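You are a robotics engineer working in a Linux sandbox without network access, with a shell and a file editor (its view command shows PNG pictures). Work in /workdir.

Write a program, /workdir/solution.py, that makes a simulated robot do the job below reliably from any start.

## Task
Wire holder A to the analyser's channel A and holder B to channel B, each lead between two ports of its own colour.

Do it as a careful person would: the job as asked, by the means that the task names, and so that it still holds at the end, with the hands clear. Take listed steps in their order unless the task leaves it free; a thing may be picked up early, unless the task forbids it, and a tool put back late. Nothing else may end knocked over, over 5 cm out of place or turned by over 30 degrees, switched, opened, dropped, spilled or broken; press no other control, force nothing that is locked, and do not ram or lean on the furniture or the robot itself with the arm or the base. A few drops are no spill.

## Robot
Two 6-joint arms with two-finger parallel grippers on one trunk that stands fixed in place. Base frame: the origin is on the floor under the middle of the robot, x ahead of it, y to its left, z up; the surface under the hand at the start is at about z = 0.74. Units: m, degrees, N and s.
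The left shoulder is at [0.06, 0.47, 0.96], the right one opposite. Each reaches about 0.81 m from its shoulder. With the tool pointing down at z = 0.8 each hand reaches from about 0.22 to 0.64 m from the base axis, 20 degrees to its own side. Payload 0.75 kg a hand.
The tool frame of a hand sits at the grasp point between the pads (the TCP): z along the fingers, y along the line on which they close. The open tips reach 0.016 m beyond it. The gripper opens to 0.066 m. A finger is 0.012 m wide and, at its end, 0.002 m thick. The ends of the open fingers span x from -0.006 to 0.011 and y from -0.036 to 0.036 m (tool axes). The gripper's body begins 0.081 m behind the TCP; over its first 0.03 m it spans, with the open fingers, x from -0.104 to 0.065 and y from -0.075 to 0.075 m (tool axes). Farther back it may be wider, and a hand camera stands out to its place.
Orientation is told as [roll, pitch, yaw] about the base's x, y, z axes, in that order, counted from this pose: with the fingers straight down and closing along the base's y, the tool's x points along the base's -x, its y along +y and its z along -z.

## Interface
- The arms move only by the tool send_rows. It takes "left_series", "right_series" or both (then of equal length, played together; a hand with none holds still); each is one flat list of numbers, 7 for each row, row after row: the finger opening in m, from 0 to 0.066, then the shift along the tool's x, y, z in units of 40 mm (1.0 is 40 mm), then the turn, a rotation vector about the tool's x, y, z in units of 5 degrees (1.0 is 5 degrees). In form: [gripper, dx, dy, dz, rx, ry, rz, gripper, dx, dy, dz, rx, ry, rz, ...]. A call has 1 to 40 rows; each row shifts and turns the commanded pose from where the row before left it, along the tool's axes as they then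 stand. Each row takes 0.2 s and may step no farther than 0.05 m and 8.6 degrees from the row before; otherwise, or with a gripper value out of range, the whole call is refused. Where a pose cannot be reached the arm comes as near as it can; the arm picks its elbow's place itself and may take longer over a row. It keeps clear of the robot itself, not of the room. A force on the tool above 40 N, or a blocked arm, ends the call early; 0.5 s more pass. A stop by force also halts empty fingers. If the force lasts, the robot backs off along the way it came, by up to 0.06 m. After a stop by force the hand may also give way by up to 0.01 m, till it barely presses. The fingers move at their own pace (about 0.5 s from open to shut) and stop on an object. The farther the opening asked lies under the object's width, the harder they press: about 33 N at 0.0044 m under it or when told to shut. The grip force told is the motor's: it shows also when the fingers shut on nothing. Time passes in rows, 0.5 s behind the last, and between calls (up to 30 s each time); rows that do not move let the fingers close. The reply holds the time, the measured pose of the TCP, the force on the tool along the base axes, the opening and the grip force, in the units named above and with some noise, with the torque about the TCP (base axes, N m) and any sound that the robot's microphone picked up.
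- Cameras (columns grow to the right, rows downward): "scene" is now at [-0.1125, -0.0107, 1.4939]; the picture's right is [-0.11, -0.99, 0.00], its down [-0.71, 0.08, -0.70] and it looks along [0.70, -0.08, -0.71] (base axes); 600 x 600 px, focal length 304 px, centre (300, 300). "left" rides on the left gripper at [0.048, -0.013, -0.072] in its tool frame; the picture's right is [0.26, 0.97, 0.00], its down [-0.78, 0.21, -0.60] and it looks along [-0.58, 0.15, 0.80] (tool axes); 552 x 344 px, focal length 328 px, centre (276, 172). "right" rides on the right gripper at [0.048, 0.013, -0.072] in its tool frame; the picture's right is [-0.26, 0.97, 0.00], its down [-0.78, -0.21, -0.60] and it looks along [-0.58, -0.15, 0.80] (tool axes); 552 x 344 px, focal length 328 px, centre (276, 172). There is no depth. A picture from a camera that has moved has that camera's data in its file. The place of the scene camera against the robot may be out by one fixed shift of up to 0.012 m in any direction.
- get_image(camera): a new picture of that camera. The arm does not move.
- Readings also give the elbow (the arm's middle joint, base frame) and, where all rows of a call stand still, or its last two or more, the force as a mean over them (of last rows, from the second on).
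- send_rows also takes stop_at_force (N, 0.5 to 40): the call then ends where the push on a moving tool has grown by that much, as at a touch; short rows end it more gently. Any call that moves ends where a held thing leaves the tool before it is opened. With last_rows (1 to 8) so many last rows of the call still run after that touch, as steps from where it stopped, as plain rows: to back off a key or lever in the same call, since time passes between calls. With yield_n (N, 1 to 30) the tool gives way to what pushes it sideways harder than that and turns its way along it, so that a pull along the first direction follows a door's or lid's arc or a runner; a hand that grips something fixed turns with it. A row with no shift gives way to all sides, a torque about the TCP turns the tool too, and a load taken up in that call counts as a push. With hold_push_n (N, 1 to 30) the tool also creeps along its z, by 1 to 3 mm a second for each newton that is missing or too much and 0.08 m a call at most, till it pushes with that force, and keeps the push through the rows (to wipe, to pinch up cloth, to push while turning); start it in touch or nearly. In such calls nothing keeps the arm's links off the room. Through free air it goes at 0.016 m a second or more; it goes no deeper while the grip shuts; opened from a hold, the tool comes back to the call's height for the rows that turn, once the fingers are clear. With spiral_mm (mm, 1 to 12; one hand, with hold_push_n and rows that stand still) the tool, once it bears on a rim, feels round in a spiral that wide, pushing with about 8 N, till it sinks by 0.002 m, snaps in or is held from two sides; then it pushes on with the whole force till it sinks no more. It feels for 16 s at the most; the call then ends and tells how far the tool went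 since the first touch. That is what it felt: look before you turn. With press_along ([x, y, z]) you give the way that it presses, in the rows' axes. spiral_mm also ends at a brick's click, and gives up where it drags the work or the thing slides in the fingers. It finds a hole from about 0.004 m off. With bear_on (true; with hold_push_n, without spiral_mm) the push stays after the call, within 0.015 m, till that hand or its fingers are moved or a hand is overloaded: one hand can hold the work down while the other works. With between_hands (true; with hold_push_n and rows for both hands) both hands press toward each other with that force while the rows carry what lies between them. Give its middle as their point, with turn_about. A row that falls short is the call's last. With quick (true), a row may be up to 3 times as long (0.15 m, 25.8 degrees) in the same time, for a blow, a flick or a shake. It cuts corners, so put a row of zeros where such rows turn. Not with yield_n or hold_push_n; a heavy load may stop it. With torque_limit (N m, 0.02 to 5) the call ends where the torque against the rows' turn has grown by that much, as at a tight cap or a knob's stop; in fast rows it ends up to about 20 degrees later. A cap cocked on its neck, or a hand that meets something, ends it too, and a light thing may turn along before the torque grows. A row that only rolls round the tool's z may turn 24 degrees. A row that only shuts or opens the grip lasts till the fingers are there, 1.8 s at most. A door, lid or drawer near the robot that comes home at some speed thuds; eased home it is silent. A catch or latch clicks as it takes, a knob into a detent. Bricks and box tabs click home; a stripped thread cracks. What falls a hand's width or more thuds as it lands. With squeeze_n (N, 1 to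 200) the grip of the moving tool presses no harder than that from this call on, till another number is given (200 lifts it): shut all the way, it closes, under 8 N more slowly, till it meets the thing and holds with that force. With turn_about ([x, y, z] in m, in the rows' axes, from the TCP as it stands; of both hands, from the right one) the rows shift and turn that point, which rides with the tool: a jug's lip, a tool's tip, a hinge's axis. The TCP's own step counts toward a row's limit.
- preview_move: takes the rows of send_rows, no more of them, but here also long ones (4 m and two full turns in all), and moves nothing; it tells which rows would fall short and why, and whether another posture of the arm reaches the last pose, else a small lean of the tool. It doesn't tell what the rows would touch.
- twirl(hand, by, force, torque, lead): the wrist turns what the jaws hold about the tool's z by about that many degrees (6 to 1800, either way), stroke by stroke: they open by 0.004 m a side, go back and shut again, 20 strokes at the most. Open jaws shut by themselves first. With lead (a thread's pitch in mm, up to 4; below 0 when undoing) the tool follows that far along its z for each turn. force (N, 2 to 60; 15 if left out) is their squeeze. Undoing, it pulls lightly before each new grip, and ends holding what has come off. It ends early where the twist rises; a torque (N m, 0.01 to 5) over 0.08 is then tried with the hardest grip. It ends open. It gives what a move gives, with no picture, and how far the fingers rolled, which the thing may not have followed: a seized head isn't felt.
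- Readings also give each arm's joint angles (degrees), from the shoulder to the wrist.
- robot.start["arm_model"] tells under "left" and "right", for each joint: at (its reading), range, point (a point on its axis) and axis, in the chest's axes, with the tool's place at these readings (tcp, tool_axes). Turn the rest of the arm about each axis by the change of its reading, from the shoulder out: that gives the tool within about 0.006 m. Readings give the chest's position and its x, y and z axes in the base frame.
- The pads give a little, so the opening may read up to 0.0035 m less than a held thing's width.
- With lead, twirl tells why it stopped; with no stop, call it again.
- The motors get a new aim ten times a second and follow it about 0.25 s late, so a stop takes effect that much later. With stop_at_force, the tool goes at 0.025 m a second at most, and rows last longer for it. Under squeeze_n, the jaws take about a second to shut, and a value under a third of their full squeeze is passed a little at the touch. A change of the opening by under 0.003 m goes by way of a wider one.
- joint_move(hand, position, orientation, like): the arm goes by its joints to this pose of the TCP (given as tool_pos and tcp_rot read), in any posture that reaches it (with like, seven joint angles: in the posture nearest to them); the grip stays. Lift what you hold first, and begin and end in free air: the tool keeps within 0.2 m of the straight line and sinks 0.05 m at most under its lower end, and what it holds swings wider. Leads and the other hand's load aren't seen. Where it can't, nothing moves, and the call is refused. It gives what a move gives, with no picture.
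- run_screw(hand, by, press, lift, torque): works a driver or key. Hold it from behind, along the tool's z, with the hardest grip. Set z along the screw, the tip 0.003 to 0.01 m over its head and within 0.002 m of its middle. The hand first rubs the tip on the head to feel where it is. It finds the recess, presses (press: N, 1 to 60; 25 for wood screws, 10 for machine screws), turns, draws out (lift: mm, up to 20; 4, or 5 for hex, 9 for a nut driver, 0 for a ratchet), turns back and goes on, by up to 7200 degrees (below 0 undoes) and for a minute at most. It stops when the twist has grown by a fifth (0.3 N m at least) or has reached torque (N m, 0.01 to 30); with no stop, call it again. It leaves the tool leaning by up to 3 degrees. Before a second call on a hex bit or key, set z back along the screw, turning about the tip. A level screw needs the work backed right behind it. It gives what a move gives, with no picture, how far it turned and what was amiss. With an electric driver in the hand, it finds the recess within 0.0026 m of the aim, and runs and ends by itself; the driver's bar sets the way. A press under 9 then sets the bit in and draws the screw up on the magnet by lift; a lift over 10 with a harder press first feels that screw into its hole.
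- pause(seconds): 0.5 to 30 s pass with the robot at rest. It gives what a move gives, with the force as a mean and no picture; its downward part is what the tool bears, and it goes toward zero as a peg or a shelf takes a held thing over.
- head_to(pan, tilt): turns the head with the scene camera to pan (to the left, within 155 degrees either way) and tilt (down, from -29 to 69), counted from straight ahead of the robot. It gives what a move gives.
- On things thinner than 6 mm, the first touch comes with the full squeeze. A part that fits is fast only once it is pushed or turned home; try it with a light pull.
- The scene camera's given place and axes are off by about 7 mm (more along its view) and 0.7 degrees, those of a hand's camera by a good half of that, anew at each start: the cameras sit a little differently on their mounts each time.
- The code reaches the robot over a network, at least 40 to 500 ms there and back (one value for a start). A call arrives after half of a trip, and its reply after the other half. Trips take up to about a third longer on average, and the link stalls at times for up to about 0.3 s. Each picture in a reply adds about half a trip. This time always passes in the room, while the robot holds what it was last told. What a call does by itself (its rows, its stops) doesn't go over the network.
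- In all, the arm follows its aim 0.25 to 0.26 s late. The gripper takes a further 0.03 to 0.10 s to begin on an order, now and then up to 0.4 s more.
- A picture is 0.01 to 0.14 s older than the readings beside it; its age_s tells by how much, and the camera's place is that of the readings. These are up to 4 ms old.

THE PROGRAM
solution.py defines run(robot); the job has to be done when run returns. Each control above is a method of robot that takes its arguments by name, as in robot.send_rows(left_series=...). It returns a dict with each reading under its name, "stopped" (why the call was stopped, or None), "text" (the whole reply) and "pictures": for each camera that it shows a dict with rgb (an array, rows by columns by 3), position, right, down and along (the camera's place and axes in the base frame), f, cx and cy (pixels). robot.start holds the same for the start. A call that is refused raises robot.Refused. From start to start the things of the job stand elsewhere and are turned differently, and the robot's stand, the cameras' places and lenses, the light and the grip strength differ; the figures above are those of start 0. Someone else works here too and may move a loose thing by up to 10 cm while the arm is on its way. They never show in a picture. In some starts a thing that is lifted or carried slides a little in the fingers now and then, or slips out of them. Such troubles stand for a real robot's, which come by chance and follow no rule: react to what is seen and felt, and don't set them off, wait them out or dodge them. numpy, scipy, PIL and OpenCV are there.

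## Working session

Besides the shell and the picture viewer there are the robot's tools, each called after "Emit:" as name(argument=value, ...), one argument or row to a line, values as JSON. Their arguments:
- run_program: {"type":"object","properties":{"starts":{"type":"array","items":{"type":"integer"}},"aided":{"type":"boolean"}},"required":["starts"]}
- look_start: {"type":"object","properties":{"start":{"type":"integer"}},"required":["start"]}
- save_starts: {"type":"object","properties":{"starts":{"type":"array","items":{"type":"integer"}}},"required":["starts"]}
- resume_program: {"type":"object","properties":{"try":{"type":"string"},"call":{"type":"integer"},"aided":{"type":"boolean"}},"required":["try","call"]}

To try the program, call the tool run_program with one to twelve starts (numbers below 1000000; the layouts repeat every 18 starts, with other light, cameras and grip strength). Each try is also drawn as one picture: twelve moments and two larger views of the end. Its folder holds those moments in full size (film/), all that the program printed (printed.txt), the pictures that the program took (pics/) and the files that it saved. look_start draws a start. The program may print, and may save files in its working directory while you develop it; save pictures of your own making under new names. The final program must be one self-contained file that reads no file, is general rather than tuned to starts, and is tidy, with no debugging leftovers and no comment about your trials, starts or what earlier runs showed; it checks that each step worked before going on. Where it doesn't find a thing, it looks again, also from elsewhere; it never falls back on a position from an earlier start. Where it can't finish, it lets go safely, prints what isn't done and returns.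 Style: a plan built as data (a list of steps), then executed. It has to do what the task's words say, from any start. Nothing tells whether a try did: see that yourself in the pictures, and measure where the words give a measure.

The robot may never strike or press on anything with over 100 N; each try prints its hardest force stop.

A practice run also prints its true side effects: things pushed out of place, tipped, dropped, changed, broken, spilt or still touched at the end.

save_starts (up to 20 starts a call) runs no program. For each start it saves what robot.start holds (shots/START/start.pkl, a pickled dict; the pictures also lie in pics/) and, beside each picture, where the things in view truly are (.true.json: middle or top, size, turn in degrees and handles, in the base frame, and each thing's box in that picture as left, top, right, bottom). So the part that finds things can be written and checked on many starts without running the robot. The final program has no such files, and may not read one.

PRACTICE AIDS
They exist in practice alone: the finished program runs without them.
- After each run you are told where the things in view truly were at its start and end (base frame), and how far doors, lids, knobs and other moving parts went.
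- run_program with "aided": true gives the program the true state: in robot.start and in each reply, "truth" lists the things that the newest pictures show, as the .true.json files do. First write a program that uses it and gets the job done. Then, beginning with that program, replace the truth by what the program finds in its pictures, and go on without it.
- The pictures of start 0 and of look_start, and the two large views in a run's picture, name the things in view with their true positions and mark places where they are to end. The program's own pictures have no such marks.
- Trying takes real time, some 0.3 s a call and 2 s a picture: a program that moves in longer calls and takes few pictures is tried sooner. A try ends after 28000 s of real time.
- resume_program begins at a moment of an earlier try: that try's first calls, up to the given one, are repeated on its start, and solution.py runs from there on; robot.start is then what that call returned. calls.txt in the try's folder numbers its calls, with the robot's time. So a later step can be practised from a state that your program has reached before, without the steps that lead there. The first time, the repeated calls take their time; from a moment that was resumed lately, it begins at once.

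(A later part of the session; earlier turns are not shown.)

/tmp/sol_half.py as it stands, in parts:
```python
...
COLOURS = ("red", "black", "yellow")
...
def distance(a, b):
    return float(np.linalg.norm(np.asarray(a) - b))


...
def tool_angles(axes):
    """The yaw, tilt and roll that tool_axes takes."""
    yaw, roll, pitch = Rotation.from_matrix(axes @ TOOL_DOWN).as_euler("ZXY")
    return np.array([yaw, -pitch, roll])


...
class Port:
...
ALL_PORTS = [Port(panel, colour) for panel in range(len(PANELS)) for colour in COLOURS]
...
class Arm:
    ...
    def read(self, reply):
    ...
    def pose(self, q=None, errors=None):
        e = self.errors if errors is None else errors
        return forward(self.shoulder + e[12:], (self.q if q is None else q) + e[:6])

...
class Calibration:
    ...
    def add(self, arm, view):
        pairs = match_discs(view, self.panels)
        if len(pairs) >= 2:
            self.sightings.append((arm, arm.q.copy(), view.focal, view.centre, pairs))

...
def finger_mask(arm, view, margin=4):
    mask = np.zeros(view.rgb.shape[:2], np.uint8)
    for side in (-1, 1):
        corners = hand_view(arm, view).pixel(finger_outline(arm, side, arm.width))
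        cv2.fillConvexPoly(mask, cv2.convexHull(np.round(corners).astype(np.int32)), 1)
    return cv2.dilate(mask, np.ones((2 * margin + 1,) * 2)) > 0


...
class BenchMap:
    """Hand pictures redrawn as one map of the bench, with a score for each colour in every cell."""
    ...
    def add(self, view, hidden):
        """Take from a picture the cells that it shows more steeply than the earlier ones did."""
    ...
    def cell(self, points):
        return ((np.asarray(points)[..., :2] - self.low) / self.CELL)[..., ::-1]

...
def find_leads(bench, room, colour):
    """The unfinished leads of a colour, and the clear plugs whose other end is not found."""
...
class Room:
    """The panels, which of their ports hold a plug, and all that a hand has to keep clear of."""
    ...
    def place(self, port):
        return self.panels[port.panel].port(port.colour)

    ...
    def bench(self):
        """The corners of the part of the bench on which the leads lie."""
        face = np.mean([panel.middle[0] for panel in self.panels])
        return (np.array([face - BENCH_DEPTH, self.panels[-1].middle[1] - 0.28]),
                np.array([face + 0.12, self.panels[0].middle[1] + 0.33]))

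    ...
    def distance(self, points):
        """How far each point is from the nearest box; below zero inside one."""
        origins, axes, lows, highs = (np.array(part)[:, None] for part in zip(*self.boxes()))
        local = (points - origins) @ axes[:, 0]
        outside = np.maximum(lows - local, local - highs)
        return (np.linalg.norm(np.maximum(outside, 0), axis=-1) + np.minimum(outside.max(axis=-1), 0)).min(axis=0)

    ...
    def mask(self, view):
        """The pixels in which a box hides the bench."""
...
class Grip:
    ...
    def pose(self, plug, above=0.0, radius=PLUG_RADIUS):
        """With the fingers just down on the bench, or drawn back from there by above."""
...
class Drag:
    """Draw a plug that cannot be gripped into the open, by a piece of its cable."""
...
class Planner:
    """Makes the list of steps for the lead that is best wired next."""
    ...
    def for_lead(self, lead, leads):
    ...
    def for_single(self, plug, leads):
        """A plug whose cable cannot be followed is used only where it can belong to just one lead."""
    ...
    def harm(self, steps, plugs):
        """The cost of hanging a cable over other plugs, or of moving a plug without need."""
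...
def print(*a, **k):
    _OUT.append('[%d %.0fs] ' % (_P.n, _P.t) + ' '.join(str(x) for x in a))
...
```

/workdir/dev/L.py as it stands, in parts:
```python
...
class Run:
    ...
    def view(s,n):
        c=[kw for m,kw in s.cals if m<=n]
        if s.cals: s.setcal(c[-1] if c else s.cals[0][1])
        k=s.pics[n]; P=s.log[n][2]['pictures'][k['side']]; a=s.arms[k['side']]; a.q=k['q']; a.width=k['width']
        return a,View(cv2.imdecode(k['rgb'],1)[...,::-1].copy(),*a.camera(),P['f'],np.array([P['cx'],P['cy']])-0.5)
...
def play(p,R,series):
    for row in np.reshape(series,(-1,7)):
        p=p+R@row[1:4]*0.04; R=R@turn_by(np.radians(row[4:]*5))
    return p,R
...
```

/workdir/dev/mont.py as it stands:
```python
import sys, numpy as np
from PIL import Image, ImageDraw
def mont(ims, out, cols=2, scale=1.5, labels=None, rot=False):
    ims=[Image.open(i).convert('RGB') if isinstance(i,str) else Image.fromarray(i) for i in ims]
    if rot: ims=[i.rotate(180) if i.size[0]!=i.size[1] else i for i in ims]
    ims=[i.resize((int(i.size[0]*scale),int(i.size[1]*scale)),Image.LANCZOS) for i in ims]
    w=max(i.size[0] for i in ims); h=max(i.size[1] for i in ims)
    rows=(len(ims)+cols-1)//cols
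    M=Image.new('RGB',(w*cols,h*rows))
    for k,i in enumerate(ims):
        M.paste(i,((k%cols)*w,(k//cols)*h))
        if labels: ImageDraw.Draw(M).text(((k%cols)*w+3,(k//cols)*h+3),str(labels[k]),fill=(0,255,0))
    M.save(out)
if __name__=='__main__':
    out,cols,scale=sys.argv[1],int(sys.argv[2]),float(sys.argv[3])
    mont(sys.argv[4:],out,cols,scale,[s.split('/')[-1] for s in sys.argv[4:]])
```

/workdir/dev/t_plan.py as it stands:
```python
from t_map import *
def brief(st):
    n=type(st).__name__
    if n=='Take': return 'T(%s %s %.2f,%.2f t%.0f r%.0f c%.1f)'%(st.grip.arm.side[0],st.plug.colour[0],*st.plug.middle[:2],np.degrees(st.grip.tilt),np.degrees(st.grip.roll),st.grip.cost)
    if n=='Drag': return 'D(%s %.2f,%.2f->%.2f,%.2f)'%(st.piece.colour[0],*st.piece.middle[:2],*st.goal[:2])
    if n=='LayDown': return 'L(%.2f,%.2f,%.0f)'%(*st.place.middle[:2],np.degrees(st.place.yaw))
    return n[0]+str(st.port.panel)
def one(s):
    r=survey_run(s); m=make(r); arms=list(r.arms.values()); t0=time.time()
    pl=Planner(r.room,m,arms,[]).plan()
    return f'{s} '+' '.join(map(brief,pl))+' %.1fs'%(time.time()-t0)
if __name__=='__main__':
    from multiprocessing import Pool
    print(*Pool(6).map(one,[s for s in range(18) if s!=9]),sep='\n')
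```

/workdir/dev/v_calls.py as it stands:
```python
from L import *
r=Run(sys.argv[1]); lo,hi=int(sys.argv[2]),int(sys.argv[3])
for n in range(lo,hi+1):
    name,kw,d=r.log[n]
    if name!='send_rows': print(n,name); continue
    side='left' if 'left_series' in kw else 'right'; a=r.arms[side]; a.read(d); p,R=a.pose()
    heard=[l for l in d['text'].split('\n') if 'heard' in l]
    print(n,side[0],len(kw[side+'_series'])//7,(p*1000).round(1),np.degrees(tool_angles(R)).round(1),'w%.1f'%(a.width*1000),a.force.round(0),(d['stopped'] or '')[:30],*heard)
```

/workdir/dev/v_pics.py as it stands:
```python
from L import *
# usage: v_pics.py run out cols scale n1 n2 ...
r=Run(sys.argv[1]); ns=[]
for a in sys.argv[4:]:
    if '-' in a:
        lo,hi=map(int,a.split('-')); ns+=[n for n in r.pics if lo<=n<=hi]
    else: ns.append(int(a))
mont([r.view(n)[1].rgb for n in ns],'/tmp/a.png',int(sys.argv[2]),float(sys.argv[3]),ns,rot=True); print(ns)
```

Emit:
run_program(
  starts=[5,8,10,11,12,13],
  aided=true,
)

```text
start 5: the program ran to its end; ended at 873 s after 699 calls; force stops 1, the hardest at 49 N; side effects: none; picture: runs/014_start5/film.png
truly, at the start (base frame, m): red lead middle [0.32, 0.055, 0.743]; red plug middle [0.324, 0.221, 0.746], turned 114.0 degrees; red plug middle [0.316, -0.112, 0.746], turned 158.0 degrees; black lead middle [0.454, 0.158, 0.743]; black plug middle [0.437, 0.321, 0.746], turned 2.0 degrees; black plug middle [0.481, -0.005, 0.746], turned 169.0 degrees; yellow lead middle [0.45, 0.146, 0.744]; yellow plug middle [0.501, 0.303, 0.746], turned 168.0 degrees; yellow plug middle [0.395, -0.01, 0.746], turned -18.0 degrees; red lead middle [0.373, -0.433, 0.743]; red plug middle [0.367, -0.266, 0.746], turned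 171.0 degrees; red plug middle [0.379, -0.6, 0.746], turned 159.0 degrees; black lead middle [0.442, -0.443, 0.743]; black plug middle [0.43, -0.276, 0.746], turned 133.0 degrees; black plug middle [0.453, -0.61, 0.746], turned -178.0 degrees; yellow lead middle [0.365, -0.295, 0.745]
truly, at the end (base frame, m): red lead middle [0.425, 0.08, 0.77]; red plug middle [0.499, 0.18, 0.785], turned -89.0 degrees; red plug middle [0.499, -0.025, 0.785], turned -91.0 degrees; black lead middle [0.427, 0.044, 0.769]; black plug middle [0.499, 0.14, 0.785], turned -89.0 degrees; yellow lead middle [0.428, 0.006, 0.771]; yellow plug middle [0.498, 0.1, 0.785], turned -93.0 degrees; red lead middle [0.433, -0.302, 0.773]; red plug middle [0.499, -0.4, 0.785], turned -94.0 degrees; black lead middle [0.448, -0.348, 0.77]; black plug middle [0.499, -0.235, 0.785], turned 89.0 degrees; black plug middle [0.498, -0.44, 0.785], turned 91.0 degrees; yellow lead middle [0.426, -0.371, 0.766]; yellow plug middle [0.498, -0.275, 0.785], turned 83.0 degrees; yellow plug middle [0.497, -0.48, 0.785], turned -90.0 degrees; sealed battery carton middle [0.44, 0.532, 0.8], turned 0.0 degrees
[699 873s] Both holders are wired.

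start 8: the program ran to its end; ended at 1104 s after 828 calls; force stops 0; side effects: none; picture: runs/014_start8/film.png
truly, at the start (base frame, m): red lead middle [0.325, 0.252, 0.743]; red plug middle [0.315, 0.419, 0.746], turned 119.0 degrees; red plug middle [0.335, 0.085, 0.746], turned 163.0 degrees; black lead middle [0.414, 0.191, 0.743]; black plug middle [0.4, 0.357, 0.746], turned 145.0 degrees; black plug middle [0.428, 0.024, 0.746], turned 177.0 degrees; yellow lead middle [0.436, 0.252, 0.744]; yellow plug middle [0.485, 0.409, 0.746], turned 161.0 degrees; yellow plug middle [0.382, 0.097, 0.746], turned -23.0 degrees; red lead middle [0.29, -0.184, 0.743]; red plug middle [0.286, -0.017, 0.746], turned 119.0 degrees; red plug middle [0.295, -0.351, 0.746], turned 160.0 degrees; black lead middle [0.367, -0.227, 0.743]; black plug middle [0.372, -0.06, 0.746], turned 130.0 degrees; black plug middle [0.361, -0.394, 0.746], turned 167.0 degrees; yellow lead middle [0.314, -0.393, 0.743]
truly, at the end (base frame, m): red lead middle [0.377, 0.185, 0.763]; red plug middle [0.449, 0.075, 0.785], turned -91.0 degrees; black lead middle [0.378, 0.133, 0.763]; black plug middle [0.449, 0.035, 0.785], turned -91.0 degrees; yellow lead middle [0.383, 0.112, 0.766]; yellow plug middle [0.448, -0.004, 0.785], turned 89.0 degrees; red lead middle [0.374, -0.194, 0.772]; red plug middle [0.449, -0.095, 0.785], turned -87.0 degrees; black lead middle [0.38, -0.245, 0.772]; black plug middle [0.449, -0.135, 0.785], turned 90.0 degrees; yellow lead middle [0.383, -0.279, 0.765]; yellow plug middle [0.448, -0.175, 0.785], turned 90.0 degrees; sealed battery carton middle [0.39, 0.632, 0.8], turned 0.0 degrees; sealed battery carton middle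 [0.39, 0.688, 0.8], turned 0.0 degrees; carton comb middle [0.39, 0.66, 0.755], turned -90.0 degrees
[828 1104s] Both holders are wired.

start 10: the program ran to its end; ended at 1377 s after 811 calls; force stops 0; side effects: none; picture: runs/014_start10/film.png
truly, at the start (base frame, m): red lead middle [0.359, 0.12, 0.743]; red plug middle [0.299, 0.276, 0.746], turned 29.0 degrees; red plug middle [0.426, -0.034, 0.746], turned -163.0 degrees; black lead middle [0.247, -0.014, 0.743]; black plug middle [0.222, 0.151, 0.746], turned 138.0 degrees; black plug middle [0.273, -0.179, 0.746], turned -173.0 degrees; yellow lead middle [0.394, -0.014, 0.743]; yellow plug middle [0.404, 0.144, 0.746], turned -22.0 degrees; yellow plug middle [0.4, -0.176, 0.746], turned 178.0 degrees; red lead middle [0.373, -0.488, 0.744]; red plug middle [0.409, -0.326, 0.746], turned -11.0 degrees; red plug middle [0.341, -0.653, 0.746], turned 167.0 degrees; black lead middle [0.398, -0.325, 0.743]; black plug middle [0.431, -0.161, 0.746], turned 57.0 degrees; black plug middle [0.386, -0.492, 0.746], turned 168.0 degrees; yellow lead middle [0.282, -0.433, 0.743]
truly, at the end (base frame, m): red lead middle [0.375, 0.032, 0.771]; red plug middle [0.449, 0.13, 0.785], turned -90.0 degrees; black lead middle [0.373, -0.009, 0.776]; black plug middle [0.449, 0.09, 0.785], turned -92.0 degrees; yellow lead middle [0.373, -0.049, 0.775]; yellow plug middle [0.448, 0.05, 0.785], turned -91.0 degrees; red lead middle [0.376, -0.353, 0.769]; red plug middle [0.448, -0.245, 0.785], turned 90.0 degrees; red plug middle [0.449, -0.45, 0.785], turned 87.0 degrees; black lead middle [0.379, -0.388, 0.766]; black plug middle [0.449, -0.49, 0.785], turned 91.0 degrees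; yellow lead middle [0.38, -0.418, 0.772]; yellow plug middle [0.448, -0.53, 0.785], turned -90.0 degrees; sealed battery carton middle [0.39, 0.482, 0.8], turned 0.0 degrees; sealed battery carton middle [0.39, 0.538, 0.8], turned 0.0 degrees; carton comb middle [0.39, 0.51, 0.755], turned -90.0 degrees
[811 1377s] Both holders are wired.

start 11: the program ran to its end; ended at 793 s after 632 calls; force stops 0; side effects: none; picture: runs/014_start11/film.png
truly, at the start (base frame, m): red lead middle [0.36, 0.198, 0.747]; red plug middle [0.414, 0.355, 0.746], turned 162.0 degrees; red plug middle [0.313, 0.037, 0.746], turned -17.0 degrees; black lead middle [0.34, 0.095, 0.743]; black plug middle [0.365, 0.26, 0.746], turned 169.0 degrees; black plug middle [0.316, -0.071, 0.746], turned 102.0 degrees; yellow lead middle [0.494, 0.161, 0.743]; yellow plug middle [0.507, 0.326, 0.746], turned 160.0 degrees; yellow plug middle [0.481, -0.005, 0.746], turned 137.0 degrees; red lead middle [0.372, -0.22, 0.743]; red plug middle [0.406, -0.061, 0.746], turned 177.0 degrees; red plug middle [0.34, -0.383, 0.746], turned 165.0 degrees; black lead middle [0.399, -0.212, 0.744]; black plug middle [0.357, -0.05, 0.746], turned -155.0 degrees; black plug middle [0.419, -0.379, 0.746], turned 10.0 degrees; yellow lead middle [0.303, -0.373, 0.743]
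truly, at the end (base frame, m): red lead middle [0.422, 0.131, 0.777]; red plug middle [0.499, 0.23, 0.785], turned 89.0 degrees; red plug middle [0.499, 0.025, 0.785], turned -89.0 degrees; black lead middle [0.422, 0.09, 0.779]; black plug middle [0.498, 0.19, 0.785], turned -90.0 degrees; black plug middle [0.499, -0.015, 0.785], turned -90.0 degrees; yellow lead middle [0.427, 0.055, 0.77]; yellow plug middle [0.498, 0.15, 0.785], turned 91.0 degrees; yellow plug middle [0.498, -0.055, 0.785], turned 92.0 degrees; red lead middle [0.423, -0.245, 0.774]; red plug middle [0.498, -0.145, 0.785], turned 86.0 degrees; red plug middle [0.498, -0.35, 0.785], turned -90.0 degrees; black lead middle [0.424, -0.283, 0.773]; black plug middle [0.499, -0.185, 0.785], turned 90.0 degrees; black plug middle [0.498, -0.39, 0.785], turned -90.0 degrees; yellow lead middle [0.423, -0.325, 0.775]
[632 792s] Both holders are wired.

start 12: the program ran to its end; ended at 1028 s after 754 calls; force stops 0; side effects: none; picture: runs/014_start12/film.png
truly, at the start (base frame, m): red lead middle [0.265, 0.182, 0.743]; red plug middle [0.267, 0.348, 0.746], turned 115.0 degrees; red plug middle [0.264, 0.014, 0.746], turned 159.0 degrees; black lead middle [0.332, 0.2, 0.743]; black plug middle [0.329, 0.367, 0.746], turned 130.0 degrees; black plug middle [0.335, 0.033, 0.746], turned 179.0 degrees; yellow lead middle [0.41, 0.198, 0.743]; yellow plug middle [0.427, 0.363, 0.746], turned 159.0 degrees; yellow plug middle [0.393, 0.033, 0.746], turned 136.0 degrees; red lead middle [0.32, -0.336, 0.743]; red plug middle [0.329, -0.169, 0.746], turned 114.0 degrees; red plug middle [0.311, -0.503, 0.746], turned 156.0 degrees; black lead middle [0.365, -0.224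, 0.743]; black plug middle [0.383, -0.058, 0.746], turned 124.0 degrees; black plug middle [0.346, -0.39, 0.746], turned 162.0 degrees; yellow lead middle [0.228, -0.198, 0.743]
truly, at the end (base frame, m): red lead middle [0.372, 0.18, 0.774]; red plug middle [0.449, 0.28, 0.785], turned -90.0 degrees; red plug middle [0.449, 0.075, 0.785], turned -101.0 degrees; black lead middle [0.374, 0.142, 0.777]; black plug middle [0.449, 0.24, 0.785], turned -93.0 degrees; yellow lead middle [0.376, 0.105, 0.774]; yellow plug middle [0.448, 0.2, 0.785], turned -91.0 degrees; red lead middle [0.384, -0.194, 0.79]; black lead middle [0.376, -0.235, 0.765]; yellow lead middle [0.373, -0.274, 0.774]; yellow plug middle [0.447, -0.38, 0.785], turned 84.0 degrees; sealed battery carton middle [0.39, 0.632, 0.8], turned 0.0 degrees; sealed battery carton middle [0.39, 0.688, 0.8], turned 0.0 degrees; carton comb middle [0.39, 0.66, 0.755], turned -90.0 degrees
[754 1028s] Both holders are wired.

start 13: the program ran to its end; ended at 850 s after 624 calls; force stops 0; side effects: none; picture: runs/014_start13/film.png
truly, at the start (base frame, m): red lead middle [0.328, 0.15, 0.743]; red plug middle [0.33, 0.317, 0.746], turned 115.0 degrees; red plug middle [0.326, -0.017, 0.746], turned 159.0 degrees; black lead middle [0.389, 0.072, 0.743]; black plug middle [0.365, 0.237, 0.746], turned 141.0 degrees; black plug middle [0.414, -0.094, 0.746], turned -173.0 degrees; yellow lead middle [0.457, 0.16, 0.743]; yellow plug middle [0.44, 0.325, 0.746], turned 170.0 degrees; yellow plug middle [0.474, -0.005, 0.746], turned 147.0 degrees; red lead middle [0.287, -0.314, 0.744]; red plug middle [0.332, -0.154, 0.746], turned 50.0 degrees; red plug middle [0.27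, -0.482, 0.746], turned 166.0 degrees; black lead middle [0.481, -0.364, 0.743]; black plug middle [0.449, -0.2, 0.746], turned 140.0 degrees; black plug middle [0.513, -0.527, 0.746], turned -171.0 degrees; yellow lead middle [0.282, -0.242, 0.743]
truly, at the end (base frame, m): red lead middle [0.423, 0.131, 0.774]; red plug middle [0.498, 0.23, 0.785], turned -87.0 degrees; red plug middle [0.499, 0.025, 0.785], turned -90.0 degrees; black lead middle [0.423, 0.089, 0.775]; black plug middle [0.499, 0.19, 0.785], turned -90.0 degrees; black plug middle [0.498, -0.015, 0.785], turned -90.0 degrees; yellow lead middle [0.426, 0.055, 0.771]; yellow plug middle [0.497, 0.15, 0.785], turned -91.0 degrees; yellow plug middle [0.498, -0.054, 0.785], turned -91.0 degrees; red lead middle [0.427, -0.255, 0.777]; red plug middle [0.498, -0.145, 0.785], turned 96.0 degrees; red plug middle [0.498, -0.35, 0.785], turned 85.0 degrees; black lead middle [0.431, -0.296, 0.766]; black plug middle [0.499, -0.185, 0.785], turned 28.0 degrees; black plug middle [0.498, -0.39, 0.785], turned 90.0 degrees; yellow lead middle [0.424, -0.323, 0.775]
[624 850s] Both holders are wired.
```

```bash
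cd /workdir/dev; cat > summ.py <<'E'
from L import *
import re
for p in sys.argv[1:]:
    r=Run(p); txt=open(f'/workdir/runs/{p}/out.txt').read().split('\n')
    fits=np.array([[float(x) for x in m.groups()] for l in txt for m in [re.search(r'fit \w+ (\S+) along (\S+) across (\S+) side (\S+) pitch (\S+)',l)] if m])
    errs=np.array([[float(x) for x in m.group(1).split()] for l in txt for m in [re.search(r'pinched.*err \[(.*)\]',l)] if m])
    print('==',p,txt[-2][:60],'| share min %.2f'%fits[:,0].min(),'max along %.1f across %.1f pitch %.1f'%tuple(np.abs(fits[:,[1,2,4]]).max(0)),'| pinch err',np.abs(errs).max(0))
    print('  ',' '.join(l.split('gaps')[1] for l in txt if 'gaps' in l).replace(', ',','))
    for l in txt:
        if any(k in l for k in ('anew','False','Letting','Cannot','Drag(','DrawOut','Error')) and 'PLAN' not in l: print('  ',l[:130])
    for n,(name,kw,d) in enumerate(r.log):
        if d.get('stopped') or 'pop' in d.get('text','').partition('heard')[2] or 'thud' in d.get('text','').partition('heard')[2]: print('   call',n,(d.get('stopped') or '')[:90],d['text'].partition('heard')[2][:40])
    seen={}
    for n in sorted(r.pics)[-8:]:
        for t in r.log[n][2].get('truth',[]):
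            if 'plug' in t['name']:
                c=t['name'].split()[0]
                port=min((q for q in ALL_PORTS if q.colour==c),key=lambda q:distance(r.room.place(q),t['centre']))
                seen[port]=np.array(t['centre'])-r.room.place(port)
    if seen: print('   truth: %d seen, x %.1f..%.1f, off %.1f'%(len(seen),1000*min(v[0] for v in seen.values()),1000*max(v[0] for v in seen.values()),1000*max(np.abs(v[1:]).max() for v in seen.values())))
E
python3 summ.py 014_start{5,8,10,11,12,13}
```

```text
== 014_start5 [699 873s] Both holders are wired. | share min 0.79 max along 2.8 across 5.1 pitch 5.4 | pinch err [3.4 2.3 2.4]
    3 [1,2,1]  2 [2,1,1]  1 [1,0,0]  0 [1,1,0]
   call 215 stopped in row 1 (right hand): the force on the tool passed its limit at 49 N (the reading 
   truth: 10 seen, x -10.5..-6.3, off 4.4
== 014_start8 [828 1104s] Both holders are wired. | share min 0.31 max along 4.8 across 1.9 pitch 4.9 | pinch err [2.7 5.2 1.8]
    3 [None,None,1]  0 [2,1,None]  0 [2,2,0]  1 [1,1,0]  2 [1,1,0]  3 [0,1,2]
   [265 359s] Planning anew: the black plug is not seen to sit in the fingers.
   [753 1002s] Planning anew: the left arm was stopped on its way: stopped in row 28 (left hand): the held thing left the tool; the c
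   call 753 stopped in row 28 (left hand): the held thing left the tool; the commanded pose is now the 
   truth: 11 seen, x -16.1..-11.7, off 2.0
== 014_start10 [811 1377s] Both holders are wired. | share min 0.79 max along 2.1 across 3.1 pitch 2.1 | pinch err [3.8 1.9 1.2]
    2 [None,None,None]  3 [0,0,0]  2 [1,0,0]  1 [0,0,0]  0 [1,1,1]
   [537 913s] Planning anew: the black port of channel B cannot be reached with this grip.
   [655 1111s] Planning anew: the yellow plug is not where it was.
   truth: 11 seen, x -8.2..-6.2, off 1.0
== 014_start11 [632 792s] Both holders are wired. | share min 0.71 max along 1.7 across 2.8 pitch 2.9 | pinch err [2.6 2.6 2.1]
    0 [0,1,0]  1 [1,0,0]  2 [1,1,0]  3 [1,2,1]
   truth: 10 seen, x -14.5..-9.8, off 5.0
== 014_start12 [754 1028s] Both holders are wired. | share min 0.74 max along 2.4 across 2.4 pitch 3.1 | pinch err [2.4 2.7 1.3]
    3 [1,1,2]  2 [0,1,0]  1 [1,1,1]  0 [1,1,1]
   truth: 10 seen, x -11.3..-9.4, off 2.3
== 014_start13 [624 850s] Both holders are wired. | share min 0.55 max along 2.6 across 3.5 pitch 2.7 | pinch err [2.5 0.8 1.8]
    3 [1,1,0]  2 [1,0,0]  1 [0,0,0]  0 [1,0,1]
   [207 288s] Planning anew: the black plug is not where it was.
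   truth: 10 seen, x -10.0..-7.8, off 1.2
```

```bash
cd /workdir/dev; python3 v_calls.py 014_start5 205 218; grep -A4 "^\[19[0-9] \|^\[20[0-9] " ../runs/014_start5/out.txt | cut -c1-150 | head; echo; sed -n '/^\[2[2-9][0-9] /p' ../runs/014_start8/out.txt | cut -c1-150; sed -n '/^\[7[2-9][0-9] /p' ../runs/014_start8/out.txt | cut -c1-150; echo; sed -n '/^\[5[0-9][0-9] /p' ../runs/014_start10/out.txt | cut -c1-150
```

```text
205 r 3 [ 479.2 -271.1  827.1] [ -0.7  18.  -10.4] w20.4 [ 7.  4. -3.] 
206 joint_move
207 r 27 [ 337.1 -440.   843.3] [-110.1  -14.6    0.6] w65.6 [ 7.  0. -3.] 
208 get_image
209 joint_move
210 r 7 [ 315.2 -454.   785.3] [-111.9   10.8    0.1] w23.0 [2. 0. 4.] 
211 r 3 [ 314.5 -453.4  771.1] [-111.7   10.7    0.2] w23.0 [2. 0. 4.] 
212 r 2 [ 314.7 -453.1  762.8] [-112.   11.   -0.] w23.0 [-4. -2.  5.] 
213 r 1 [ 315.7 -453.7  759.9] [-112.    11.     0.3] w23.4 [-0.  2. 17.] 
214 r 1 [ 315.7 -453.8  759.8] [-111.9   11.     0.3] w23.3 [-4. -0. 24.] 
215 r 5 [ 310.4 -451.3  760. ] [-111.4   11.6   -0.5] w10.7 [-3.  2.  7.] stopped in row 1 (right hand):
216 r 2 [ 317.3 -452.9  784.8] [-112.2   10.2    0.3] w10.6 [-1.  1. -8.] 
217 joint_move
218 r 25 [ 447.7 -486.   814. ] [-0.4 11.8 10. ] w10.6 [-2.  1.  4.] 
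[202 256s]    pushed True snap depth 13.8 [-0.3 -0.7] roll -10 F [-18.  -3.  -0.]
[205 259s]   Take(yellow [ 0.315 -0.458] yaw-110 s0.96 r t11 r0 a-4 c1.3)
[215 274s]    pinched [ 0.3119 -0.4584  0.746 ] w0.0107 t11 r0 err [-3.4  2.3  2.4]
[216 275s]   Seat(3yellow)
[219 281s]    fit yellow 0.81 along 0.1 across 0.4 side -0.1 pitch -0.1
[232 292s]    pushed True snap depth 13.6 [ 0.3 -0.2] roll 10 F [-18.   1.  -2.]

[226 300s]    pinched [ 0.3767 -0.0672  0.746 ] w0.0110 t18 r-15 err [1.9 2.7 1.8]
[227 302s]   Seat(2black)
[230 309s]    fit black 0.86 along 0.3 across -1.6 side -0.3 pitch -0.1
[246 323s]    pushed True snap depth 16.4 [-0.1  0.1] roll 0 F [-17.  -5.  -0.]
[249 327s]   Take(black [ 0.309 -0.22 ] yaw-144 s0.74 r t18 r8 a-10 c2.3)
[260 348s]    pinched [ 0.3077 -0.2212  0.746 ] w0.0108 t18 r8 err [-2.7  5.2  1.8]
[261 349s]   Seat(3black)
[265 359s]    fit black 0.31 along 4.8 across 0.6 side -0.9 pitch -0.2
[265 359s] Planning anew: the black plug is not seen to sit in the fingers.
[265 359s]   LayDown([ 0.339 -0.399] yaw-90)
[275 381s]    gaps 3 [None, None, 1]
[295 406s] PLAN Take(black [ 0.341 -0.411] yaw-66 s1.10 r t18 r0 a-4 c0.1) Seat(3black)
[295 406s]   Take(black [ 0.341 -0.411] yaw-66 s1.10 r t18 r0 a-4 c0.1)
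[736 960s] PLAN Take(yellow [0.415 0.252] yaw70 s1.11 l t26 r-33 a-1 c4.6) Seat(0yellow)
[736 960s]   Take(yellow [0.415 0.252] yaw70 s1.11 l t26 r-33 a-1 c4.6)
[750 993s]    pinched [0.4147 0.2528 0.746 ] w0.0106 t18 r-33 err [ 0.7 -1.2  1.1]
[751 994s]   Seat(0yellow)
[753 1002s] Planning anew: the left arm was stopped on its way: stopped in row 28 (left hand): the held thing left the tool; the commanded pose is now
[759 1011s]    gaps 0 [2, 1, None]
[779 1035s] PLAN Take(yellow [0.375 0.286] yaw92 s1.13 l t18 r0 a-4 c0.0) Seat(0yellow)
[779 1035s]   Take(yellow [0.375 0.286] yaw92 s1.13 l t18 r0 a-4 c0.0)
[792 1055s]    pinched [0.3737 0.2878 0.746 ] w0.0107 t18 r0 err [ 1.5 -0.6 -0.3]
[793 1056s]   Seat(0yellow)
[796 1062s]    fit yellow 0.83 along -1.5 across -0.6 side 0.3 pitch 2.8

[519 878s] PLAN Take(black [ 0.403 -0.233] yaw74 s1.16 r t11 r-33 a-10 c5.0) Seat(2black)
[519 878s]   Take(black [ 0.403 -0.233] yaw74 s1.16 r t11 r-33 a-10 c5.0)
[533 905s]    pinched [ 0.4037 -0.2318  0.746 ] w0.0108 t11 r-33 err [1.8 1.9 0.8]
[534 907s]   Seat(2black)
[537 913s]    fit black 0.83 along -0.4 across -2.0 side 0.2 pitch -1.7
[537 913s] Planning anew: the black port of channel B cannot be reached with this grip.
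[537 913s]   LayDown([ 0.318 -0.247] yaw90)
[548 934s]    gaps 2 [None, None, None]
[568 967s] PLAN Take(black [ 0.321 -0.248] yaw88 s1.16 r t18 r8 a-4 c0.4) Seat(2black)
[568 967s]   Take(black [ 0.321 -0.248] yaw88 s1.16 r t18 r8 a-4 c0.4)
[581 992s]    pinched [ 0.3207 -0.2478  0.746 ] w0.0103 t18 r8 err [-0.8  0.  -0.1]
[582 994s]   Seat(2black)
[585 1000s]    fit black 0.86 along 1.1 across -1.3 side 0.1 pitch -0.4
[599 1018s]    pushed True snap depth 16.9 [-0.2 -0.1] roll -10 F [-18.  -2.   0.]
```

```bash
cd /workdir/dev; rm -f /tmp/a.png; python3 v_pics.py 014_start8 3 0.75 250-275 737-760
```

```text
[253, 265, 275, 741, 759]
```

View /tmp/a.png

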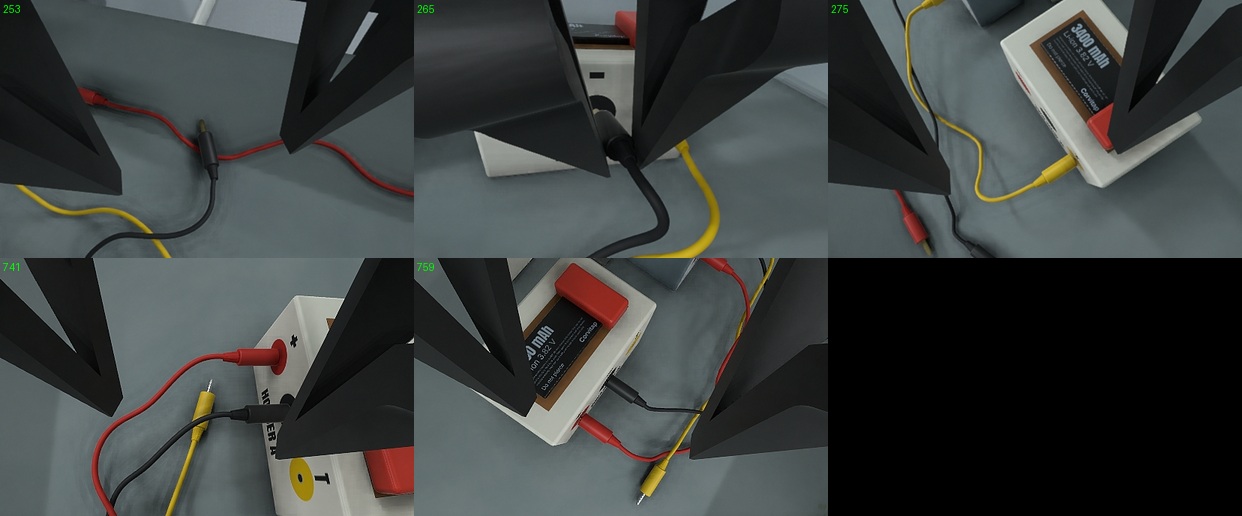

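```bash
cd /workdir/dev; grep "PLAN\|anew" ../runs/014_start8/out.txt | cut -c1-200 | tail -11; echo; grep "PLAN\|anew" ../runs/014_start10/out.txt | cut -c1-200
```

```text
[265 359s] Planning anew: the black plug is not seen to sit in the fingers.
[295 406s] PLAN Take(black [ 0.341 -0.411] yaw-66 s1.10 r t18 r0 a-4 c0.1) Seat(3black)
[349 470s] PLAN Take(red [ 0.288 -0.021] yaw88 s1.19 r t18 r0 a-4 c0.1) Seat(2red) Take(red [ 0.295 -0.349] yaw-88 s1.18 r t18 r0 a-4 c0.1) Seat(3red)
[431 569s] PLAN Take(red [0.338 0.088] yaw-86 s1.19 l t18 r0 a-4 c0.0) LayDown([0.303 0.134] yaw-90)
[471 623s] PLAN Take(yellow [0.385 0.098] yaw-114 s1.16 l t18 r8 a-10 c1.4) LayDown([0.285 0.205] yaw-90)
[513 682s] PLAN Take(black [0.404 0.352] yaw94 s1.20 l t18 r0 a-4 c0.0) Seat(0black) Take(black [0.43  0.026] yaw-86 s1.16 l t18 r27 a-4 c2.4) Seat(1black)
[600 787s] PLAN Take(red [0.32  0.415] yaw92 s1.18 l t18 r0 a-4 c0.1) Seat(0red) Take(red [0.301 0.125] yaw-120 s1.20 l t18 r0 a-10 c2.0) Seat(1red)
[682 892s] PLAN Take(yellow [0.287 0.198] yaw-84 s0.94 l t18 r-8 a-4 c0.3) Seat(1yellow)
[736 960s] PLAN Take(yellow [0.415 0.252] yaw70 s1.11 l t26 r-33 a-1 c4.6) Seat(0yellow)
[753 1002s] Planning anew: the left arm was stopped on its way: stopped in row 28 (left hand): the held thing left the tool; the commanded pose is now the measured one.
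[779 1035s] PLAN Take(yellow [0.375 0.286] yaw92 s1.13 l t18 r0 a-4 c0.0) Seat(0yellow)

[81 145s] PLAN Take(yellow [0.4  0.14] yaw78 s1.17 l t18 r-8 a-4 c0.2) LayDown([0.301 0.09 ] yaw90)
[122 218s] PLAN Take(yellow [ 0.398 -0.173] yaw-92 s1.12 r t18 r15 a-4 c0.6) LayDown([ 0.369 -0.194] yaw-60)
[160 285s] PLAN Take(red [ 0.405 -0.329] yaw78 s1.20 r t26 r0 a-4 c0.3) LayDown([ 0.301 -0.389] yaw90)
[202 360s] PLAN Take(black [ 0.383 -0.492] yaw-96 s1.11 r t5 r0 a-10 c0.7) Seat(3black)
[257 450s] PLAN Take(red [0.297 0.271] yaw112 s1.19 l t18 r0 a-4 c0.0) Seat(0red) Take(red [ 0.422 -0.034] yaw-66 s1.20 r t18 r8 a-4 c0.4) Seat(1red)
[344 591s] PLAN Take(yellow [0.299 0.097] yaw82 s1.19 l t18 r0 a-4 c0.0) Seat(0yellow) Take(yellow [ 0.372 -0.199] yaw-74 s0.95 r t18 r0 a-7 c0.2) Seat(1yellow)
[431 730s] PLAN Take(black [0.219 0.147] yaw96 s1.18 l t18 r15 a-4 c0.6) Seat(0black) Take(black [ 0.269 -0.178] yaw-84 s1.09 r t18 r0 a-4 c0.0) Seat(1black)
[519 878s] PLAN Take(black [ 0.403 -0.233] yaw74 s1.16 r t11 r-33 a-10 c5.0) Seat(2black)
[537 913s] Planning anew: the black port of channel B cannot be reached with this grip.
[568 967s] PLAN Take(black [ 0.321 -0.248] yaw88 s1.16 r t18 r8 a-4 c0.4) Seat(2black)
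[622 1054s] PLAN Take(yellow [ 0.282 -0.271] yaw90 s1.18 r t18 r8 a-4 c0.5) Seat(2yellow) Take(yellow [ 0.274 -0.597] yaw-92 s1.14 r t11 r-8 a-4 c0.7) Seat(3yellow)
[655 1111s] Planning anew: the yellow plug is not where it was.
[675 1144s] PLAN Take(yellow [ 0.271 -0.57 ] yaw-94 s1.04 r t11 r-8 a-4 c0.7) Seat(3yellow)
[728 1231s] PLAN Take(red [ 0.341 -0.651] yaw-114 s1.19 r t5 r0 a-10 c0.9) Seat(3red) Take(red [ 0.304 -0.367] yaw88 s1.19 r t18 r8 a-4 c0.3) Seat(2red)
```

```bash
cd /workdir/dev; cat > t_replan.py <<'E'
from L import *
from t_plan import brief
def rebuild(r,n):
    kw=[kw for m,t,kw in r.notes if t=='plan' and m==n][0]; s=max(m for m,t,_ in r.notes if t=='survey' and m<n)
    r.view(min(r.pics)); room=Room(r.panels); room.plugged={Port(*p) for p in kw['plugged']}
    b=BenchMap(*room.bench())
    for k in r.pics:
        if s<k<=n:
            a,v=r.view(k); b.add(v,finger_mask(a,v)|room.mask(v))
    return room,b
def draw(b,room,leads,scale=1.2):
    im=np.zeros(b.steepness.shape+(3,),np.float32)+np.where(b.steepness>0,150,90)[...,None]
    for s,c in zip(b.scores,[(220,0,0),(0,0,0),(240,220,0)]): im=im*(1-s[...,None])+s[...,None]*np.array(c)
    im=im.astype(np.uint8)
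    for l in leads: cv2.polylines(im,[b.cell(l.cable).astype(np.int32)],False,(0,255,255),1)
    for p in ALL_PORTS: cv2.circle(im,tuple(int(x) for x in b.cell(room.place(p))),4,(0,200,0) if p in room.plugged else (255,255,255),-1)
    return cv2.resize(im[::-1,::-1],None,fx=scale,fy=scale)
if __name__=='__main__':
    r=Run(sys.argv[1]); ims=[]
    for n in map(int,sys.argv[2:]):
        room,b=rebuild(r,n); P=Planner(room,b,list(r.arms.values()),[]); options=[]; plugs=[]
        for colour in COLOURS:
            leads,singles=find_leads(b,room,colour); P.leads+=leads
            plugs+=singles+[e for l in leads for e in l.ends if isinstance(e,Plug)]
            print(colour,[('%.2f'%l.score,[e.middle[:2].round(2).tolist() if isinstance(e,Plug) else e.panel for e in l.ends]) for l in leads],[s.middle[:2].round(2).tolist() for s in singles])
            options+=[o for l in leads for o in P.for_lead(l,leads)]+[o for s in singles for o in P.for_single(s,leads)]
        for c,h,st in sorted(((c,P.harm(st,plugs),st) for c,st in options if st),key=lambda o:o[0]+o[1])[:7]:
            print('  %.1f+%.0f'%(c,h),*[('L' if isinstance(s,LayDown) else brief(s)) for s in st])
        ims.append(draw(b,room,P.leads,0.9))
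    Image.fromarray(np.vstack(ims)).save('/tmp/a.png')
E
rm -f /tmp/a.png; python3 t_replan.py 014_start8 600 682
```

```text
red [('1.17', [[0.3, 0.12], [0.32, 0.41]])] []
black [] []
yellow [('0.92', [[0.46, 0.32], [0.29, 0.2]])] []
  1.8+0 T(l r 0.32,0.41 t18 r0 c0.1) S0 T(l r 0.30,0.12 t18 r0 c2.0) S1
  2.9+0 T(l r 0.30,0.12 t18 r0 c2.0) S1
  6.7+0 T(l y 0.29,0.20 t18 r-8 c0.3) S1
  6.1+1 T(l r 0.30,0.12 t18 r0 c2.0) L
  9.4+1 D(y 0.41,0.24->0.29,0.33)
  9.7+1 D(y 0.40,0.24->0.30,0.24)
  9.8+1 D(y 0.37,0.27->0.27,0.22)
red [] []
black [] []
yellow [('0.83', [[0.46, 0.32], [0.29, 0.2]])] []
  7.2+0 T(l y 0.29,0.20 t18 r-8 c0.3) S1
  9.7+1 D(y 0.40,0.24->0.29,0.31)
  9.9+1 D(y 0.37,0.27->0.27,0.35)
  9.9+1 D(y 0.42,0.24->0.29,0.33)
  10.3+1 D(y 0.36,0.28->0.27,0.42)
  10.4+1 D(y 0.34,0.29->0.30,0.03)
  11.4+1 D(y 0.39,0.26->0.27,0.24)
```

View /tmp/a.png

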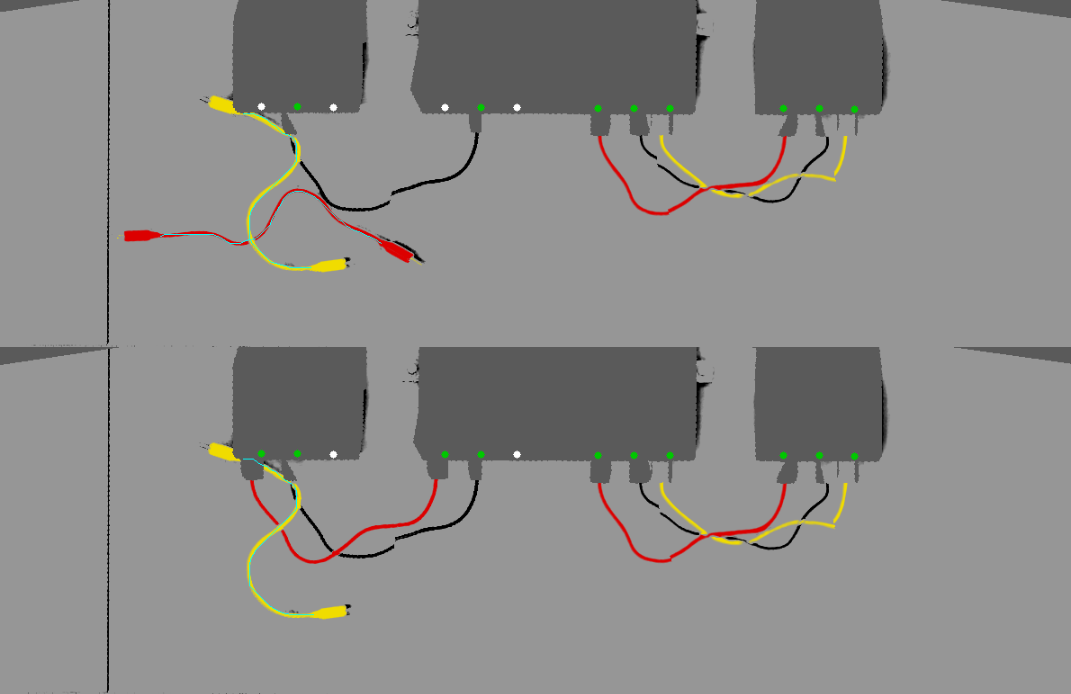

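```bash
cd /workdir/dev; python3 v_calls.py 014_start8 742 755; python3 - <<'E'
from L import *
r=Run('014_start8'); a=r.arms['left']; a.read(r.log[752][2]); p,R=a.pose()
rows=np.reshape(r.log[753][1]['left_series'],(-1,7)); print(len(rows))
for i in range(0,len(rows),3):
    q,S=play(p,R,rows[:i+1].ravel()); print(i+1,(q*1000).round(),np.degrees(tool_angles(S)).round())
print(r.room.place(Port(1,'yellow')))
E
```

```text
742 joint_move
743 l 40 [399.7 260.1 840.6] [-84.4  -3.5  38.4] w22.5 [-0.  2.  3.] 
744 l 39 [394.1 258.7 783.4] [ 69.8  17.6 -33.4] w22.5 [-1.  1.  3.] 
745 l 3 [400.1 259.8 772.5] [ 70.   17.8 -33.3] w22.4 [-3.  3.  5.] 
746 l 1 [400.2 259.  771.6] [ 70.4  17.8 -32.9] w22.3 [-5.  4.  4.] 
747 l 2 [404.  257.1 766.3] [ 69.8  17.8 -32.9] w22.5 [-6.  3.  6.] 
748 l 2 [407.5 256.1 762.1] [ 69.9  18.  -33.1] w22.6 [-13.   6.  17.] 
749 l 1 [407.7 256.1 761.9] [ 70.1  17.8 -33.5] w21.5 [-6. -0. 15.] 
750 l 5 [407.7 256.2 760.7] [ 69.8  17.9 -33.4] w10.6 [-3. -1.  9.] 
751 l 3 [393.1 261.2 780.1] [ 70.   17.7 -32.9] w10.6 [ 4. -3. -6.] 
752 joint_move
753 l 40 [328.3 285.2 818.1] [-166.2   17.5  -18.4] w0.0 [-1.  2. -1.] stopped in row 28 (left hand):
754 l 1 [329.6 284.1 819.4] [-166.5   17.3  -18.5] w0.0 [-1.  0. -4.] 
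755 l 3 [329.9 283.9 819.6] [-166.7   17.2  -18.5] w19.9 [ 1. -1. -2.] 
40
1 [374. 275. 791.] [ 70.  18. -33.]
4 [317. 313. 820.] [ 70.  18. -32.]
7 [316. 309. 814.] [ 86.  20. -29.]
10 [316. 307. 814.] [103.  20. -27.]
13 [316. 303. 814.] [120.  21. -26.]
16 [316. 299. 814.] [137.  22. -24.]
19 [317. 295. 814.] [153.  22. -23.]
22 [318. 292. 814.] [170.  22. -22.]
25 [324. 285. 821.] [-172.   20.  -20.]
28 [322. 283. 819.] [-155.   21.  -19.]
31 [323. 280. 819.] [-138.   20.  -17.]
34 [325. 276. 819.] [-121.   20.  -16.]
37 [326. 272. 818.] [-104.   19.  -15.]
40 [327. 267. 818.] [-87.  18. -13.]
[ 0.4617 -0.006   0.785 ]
```

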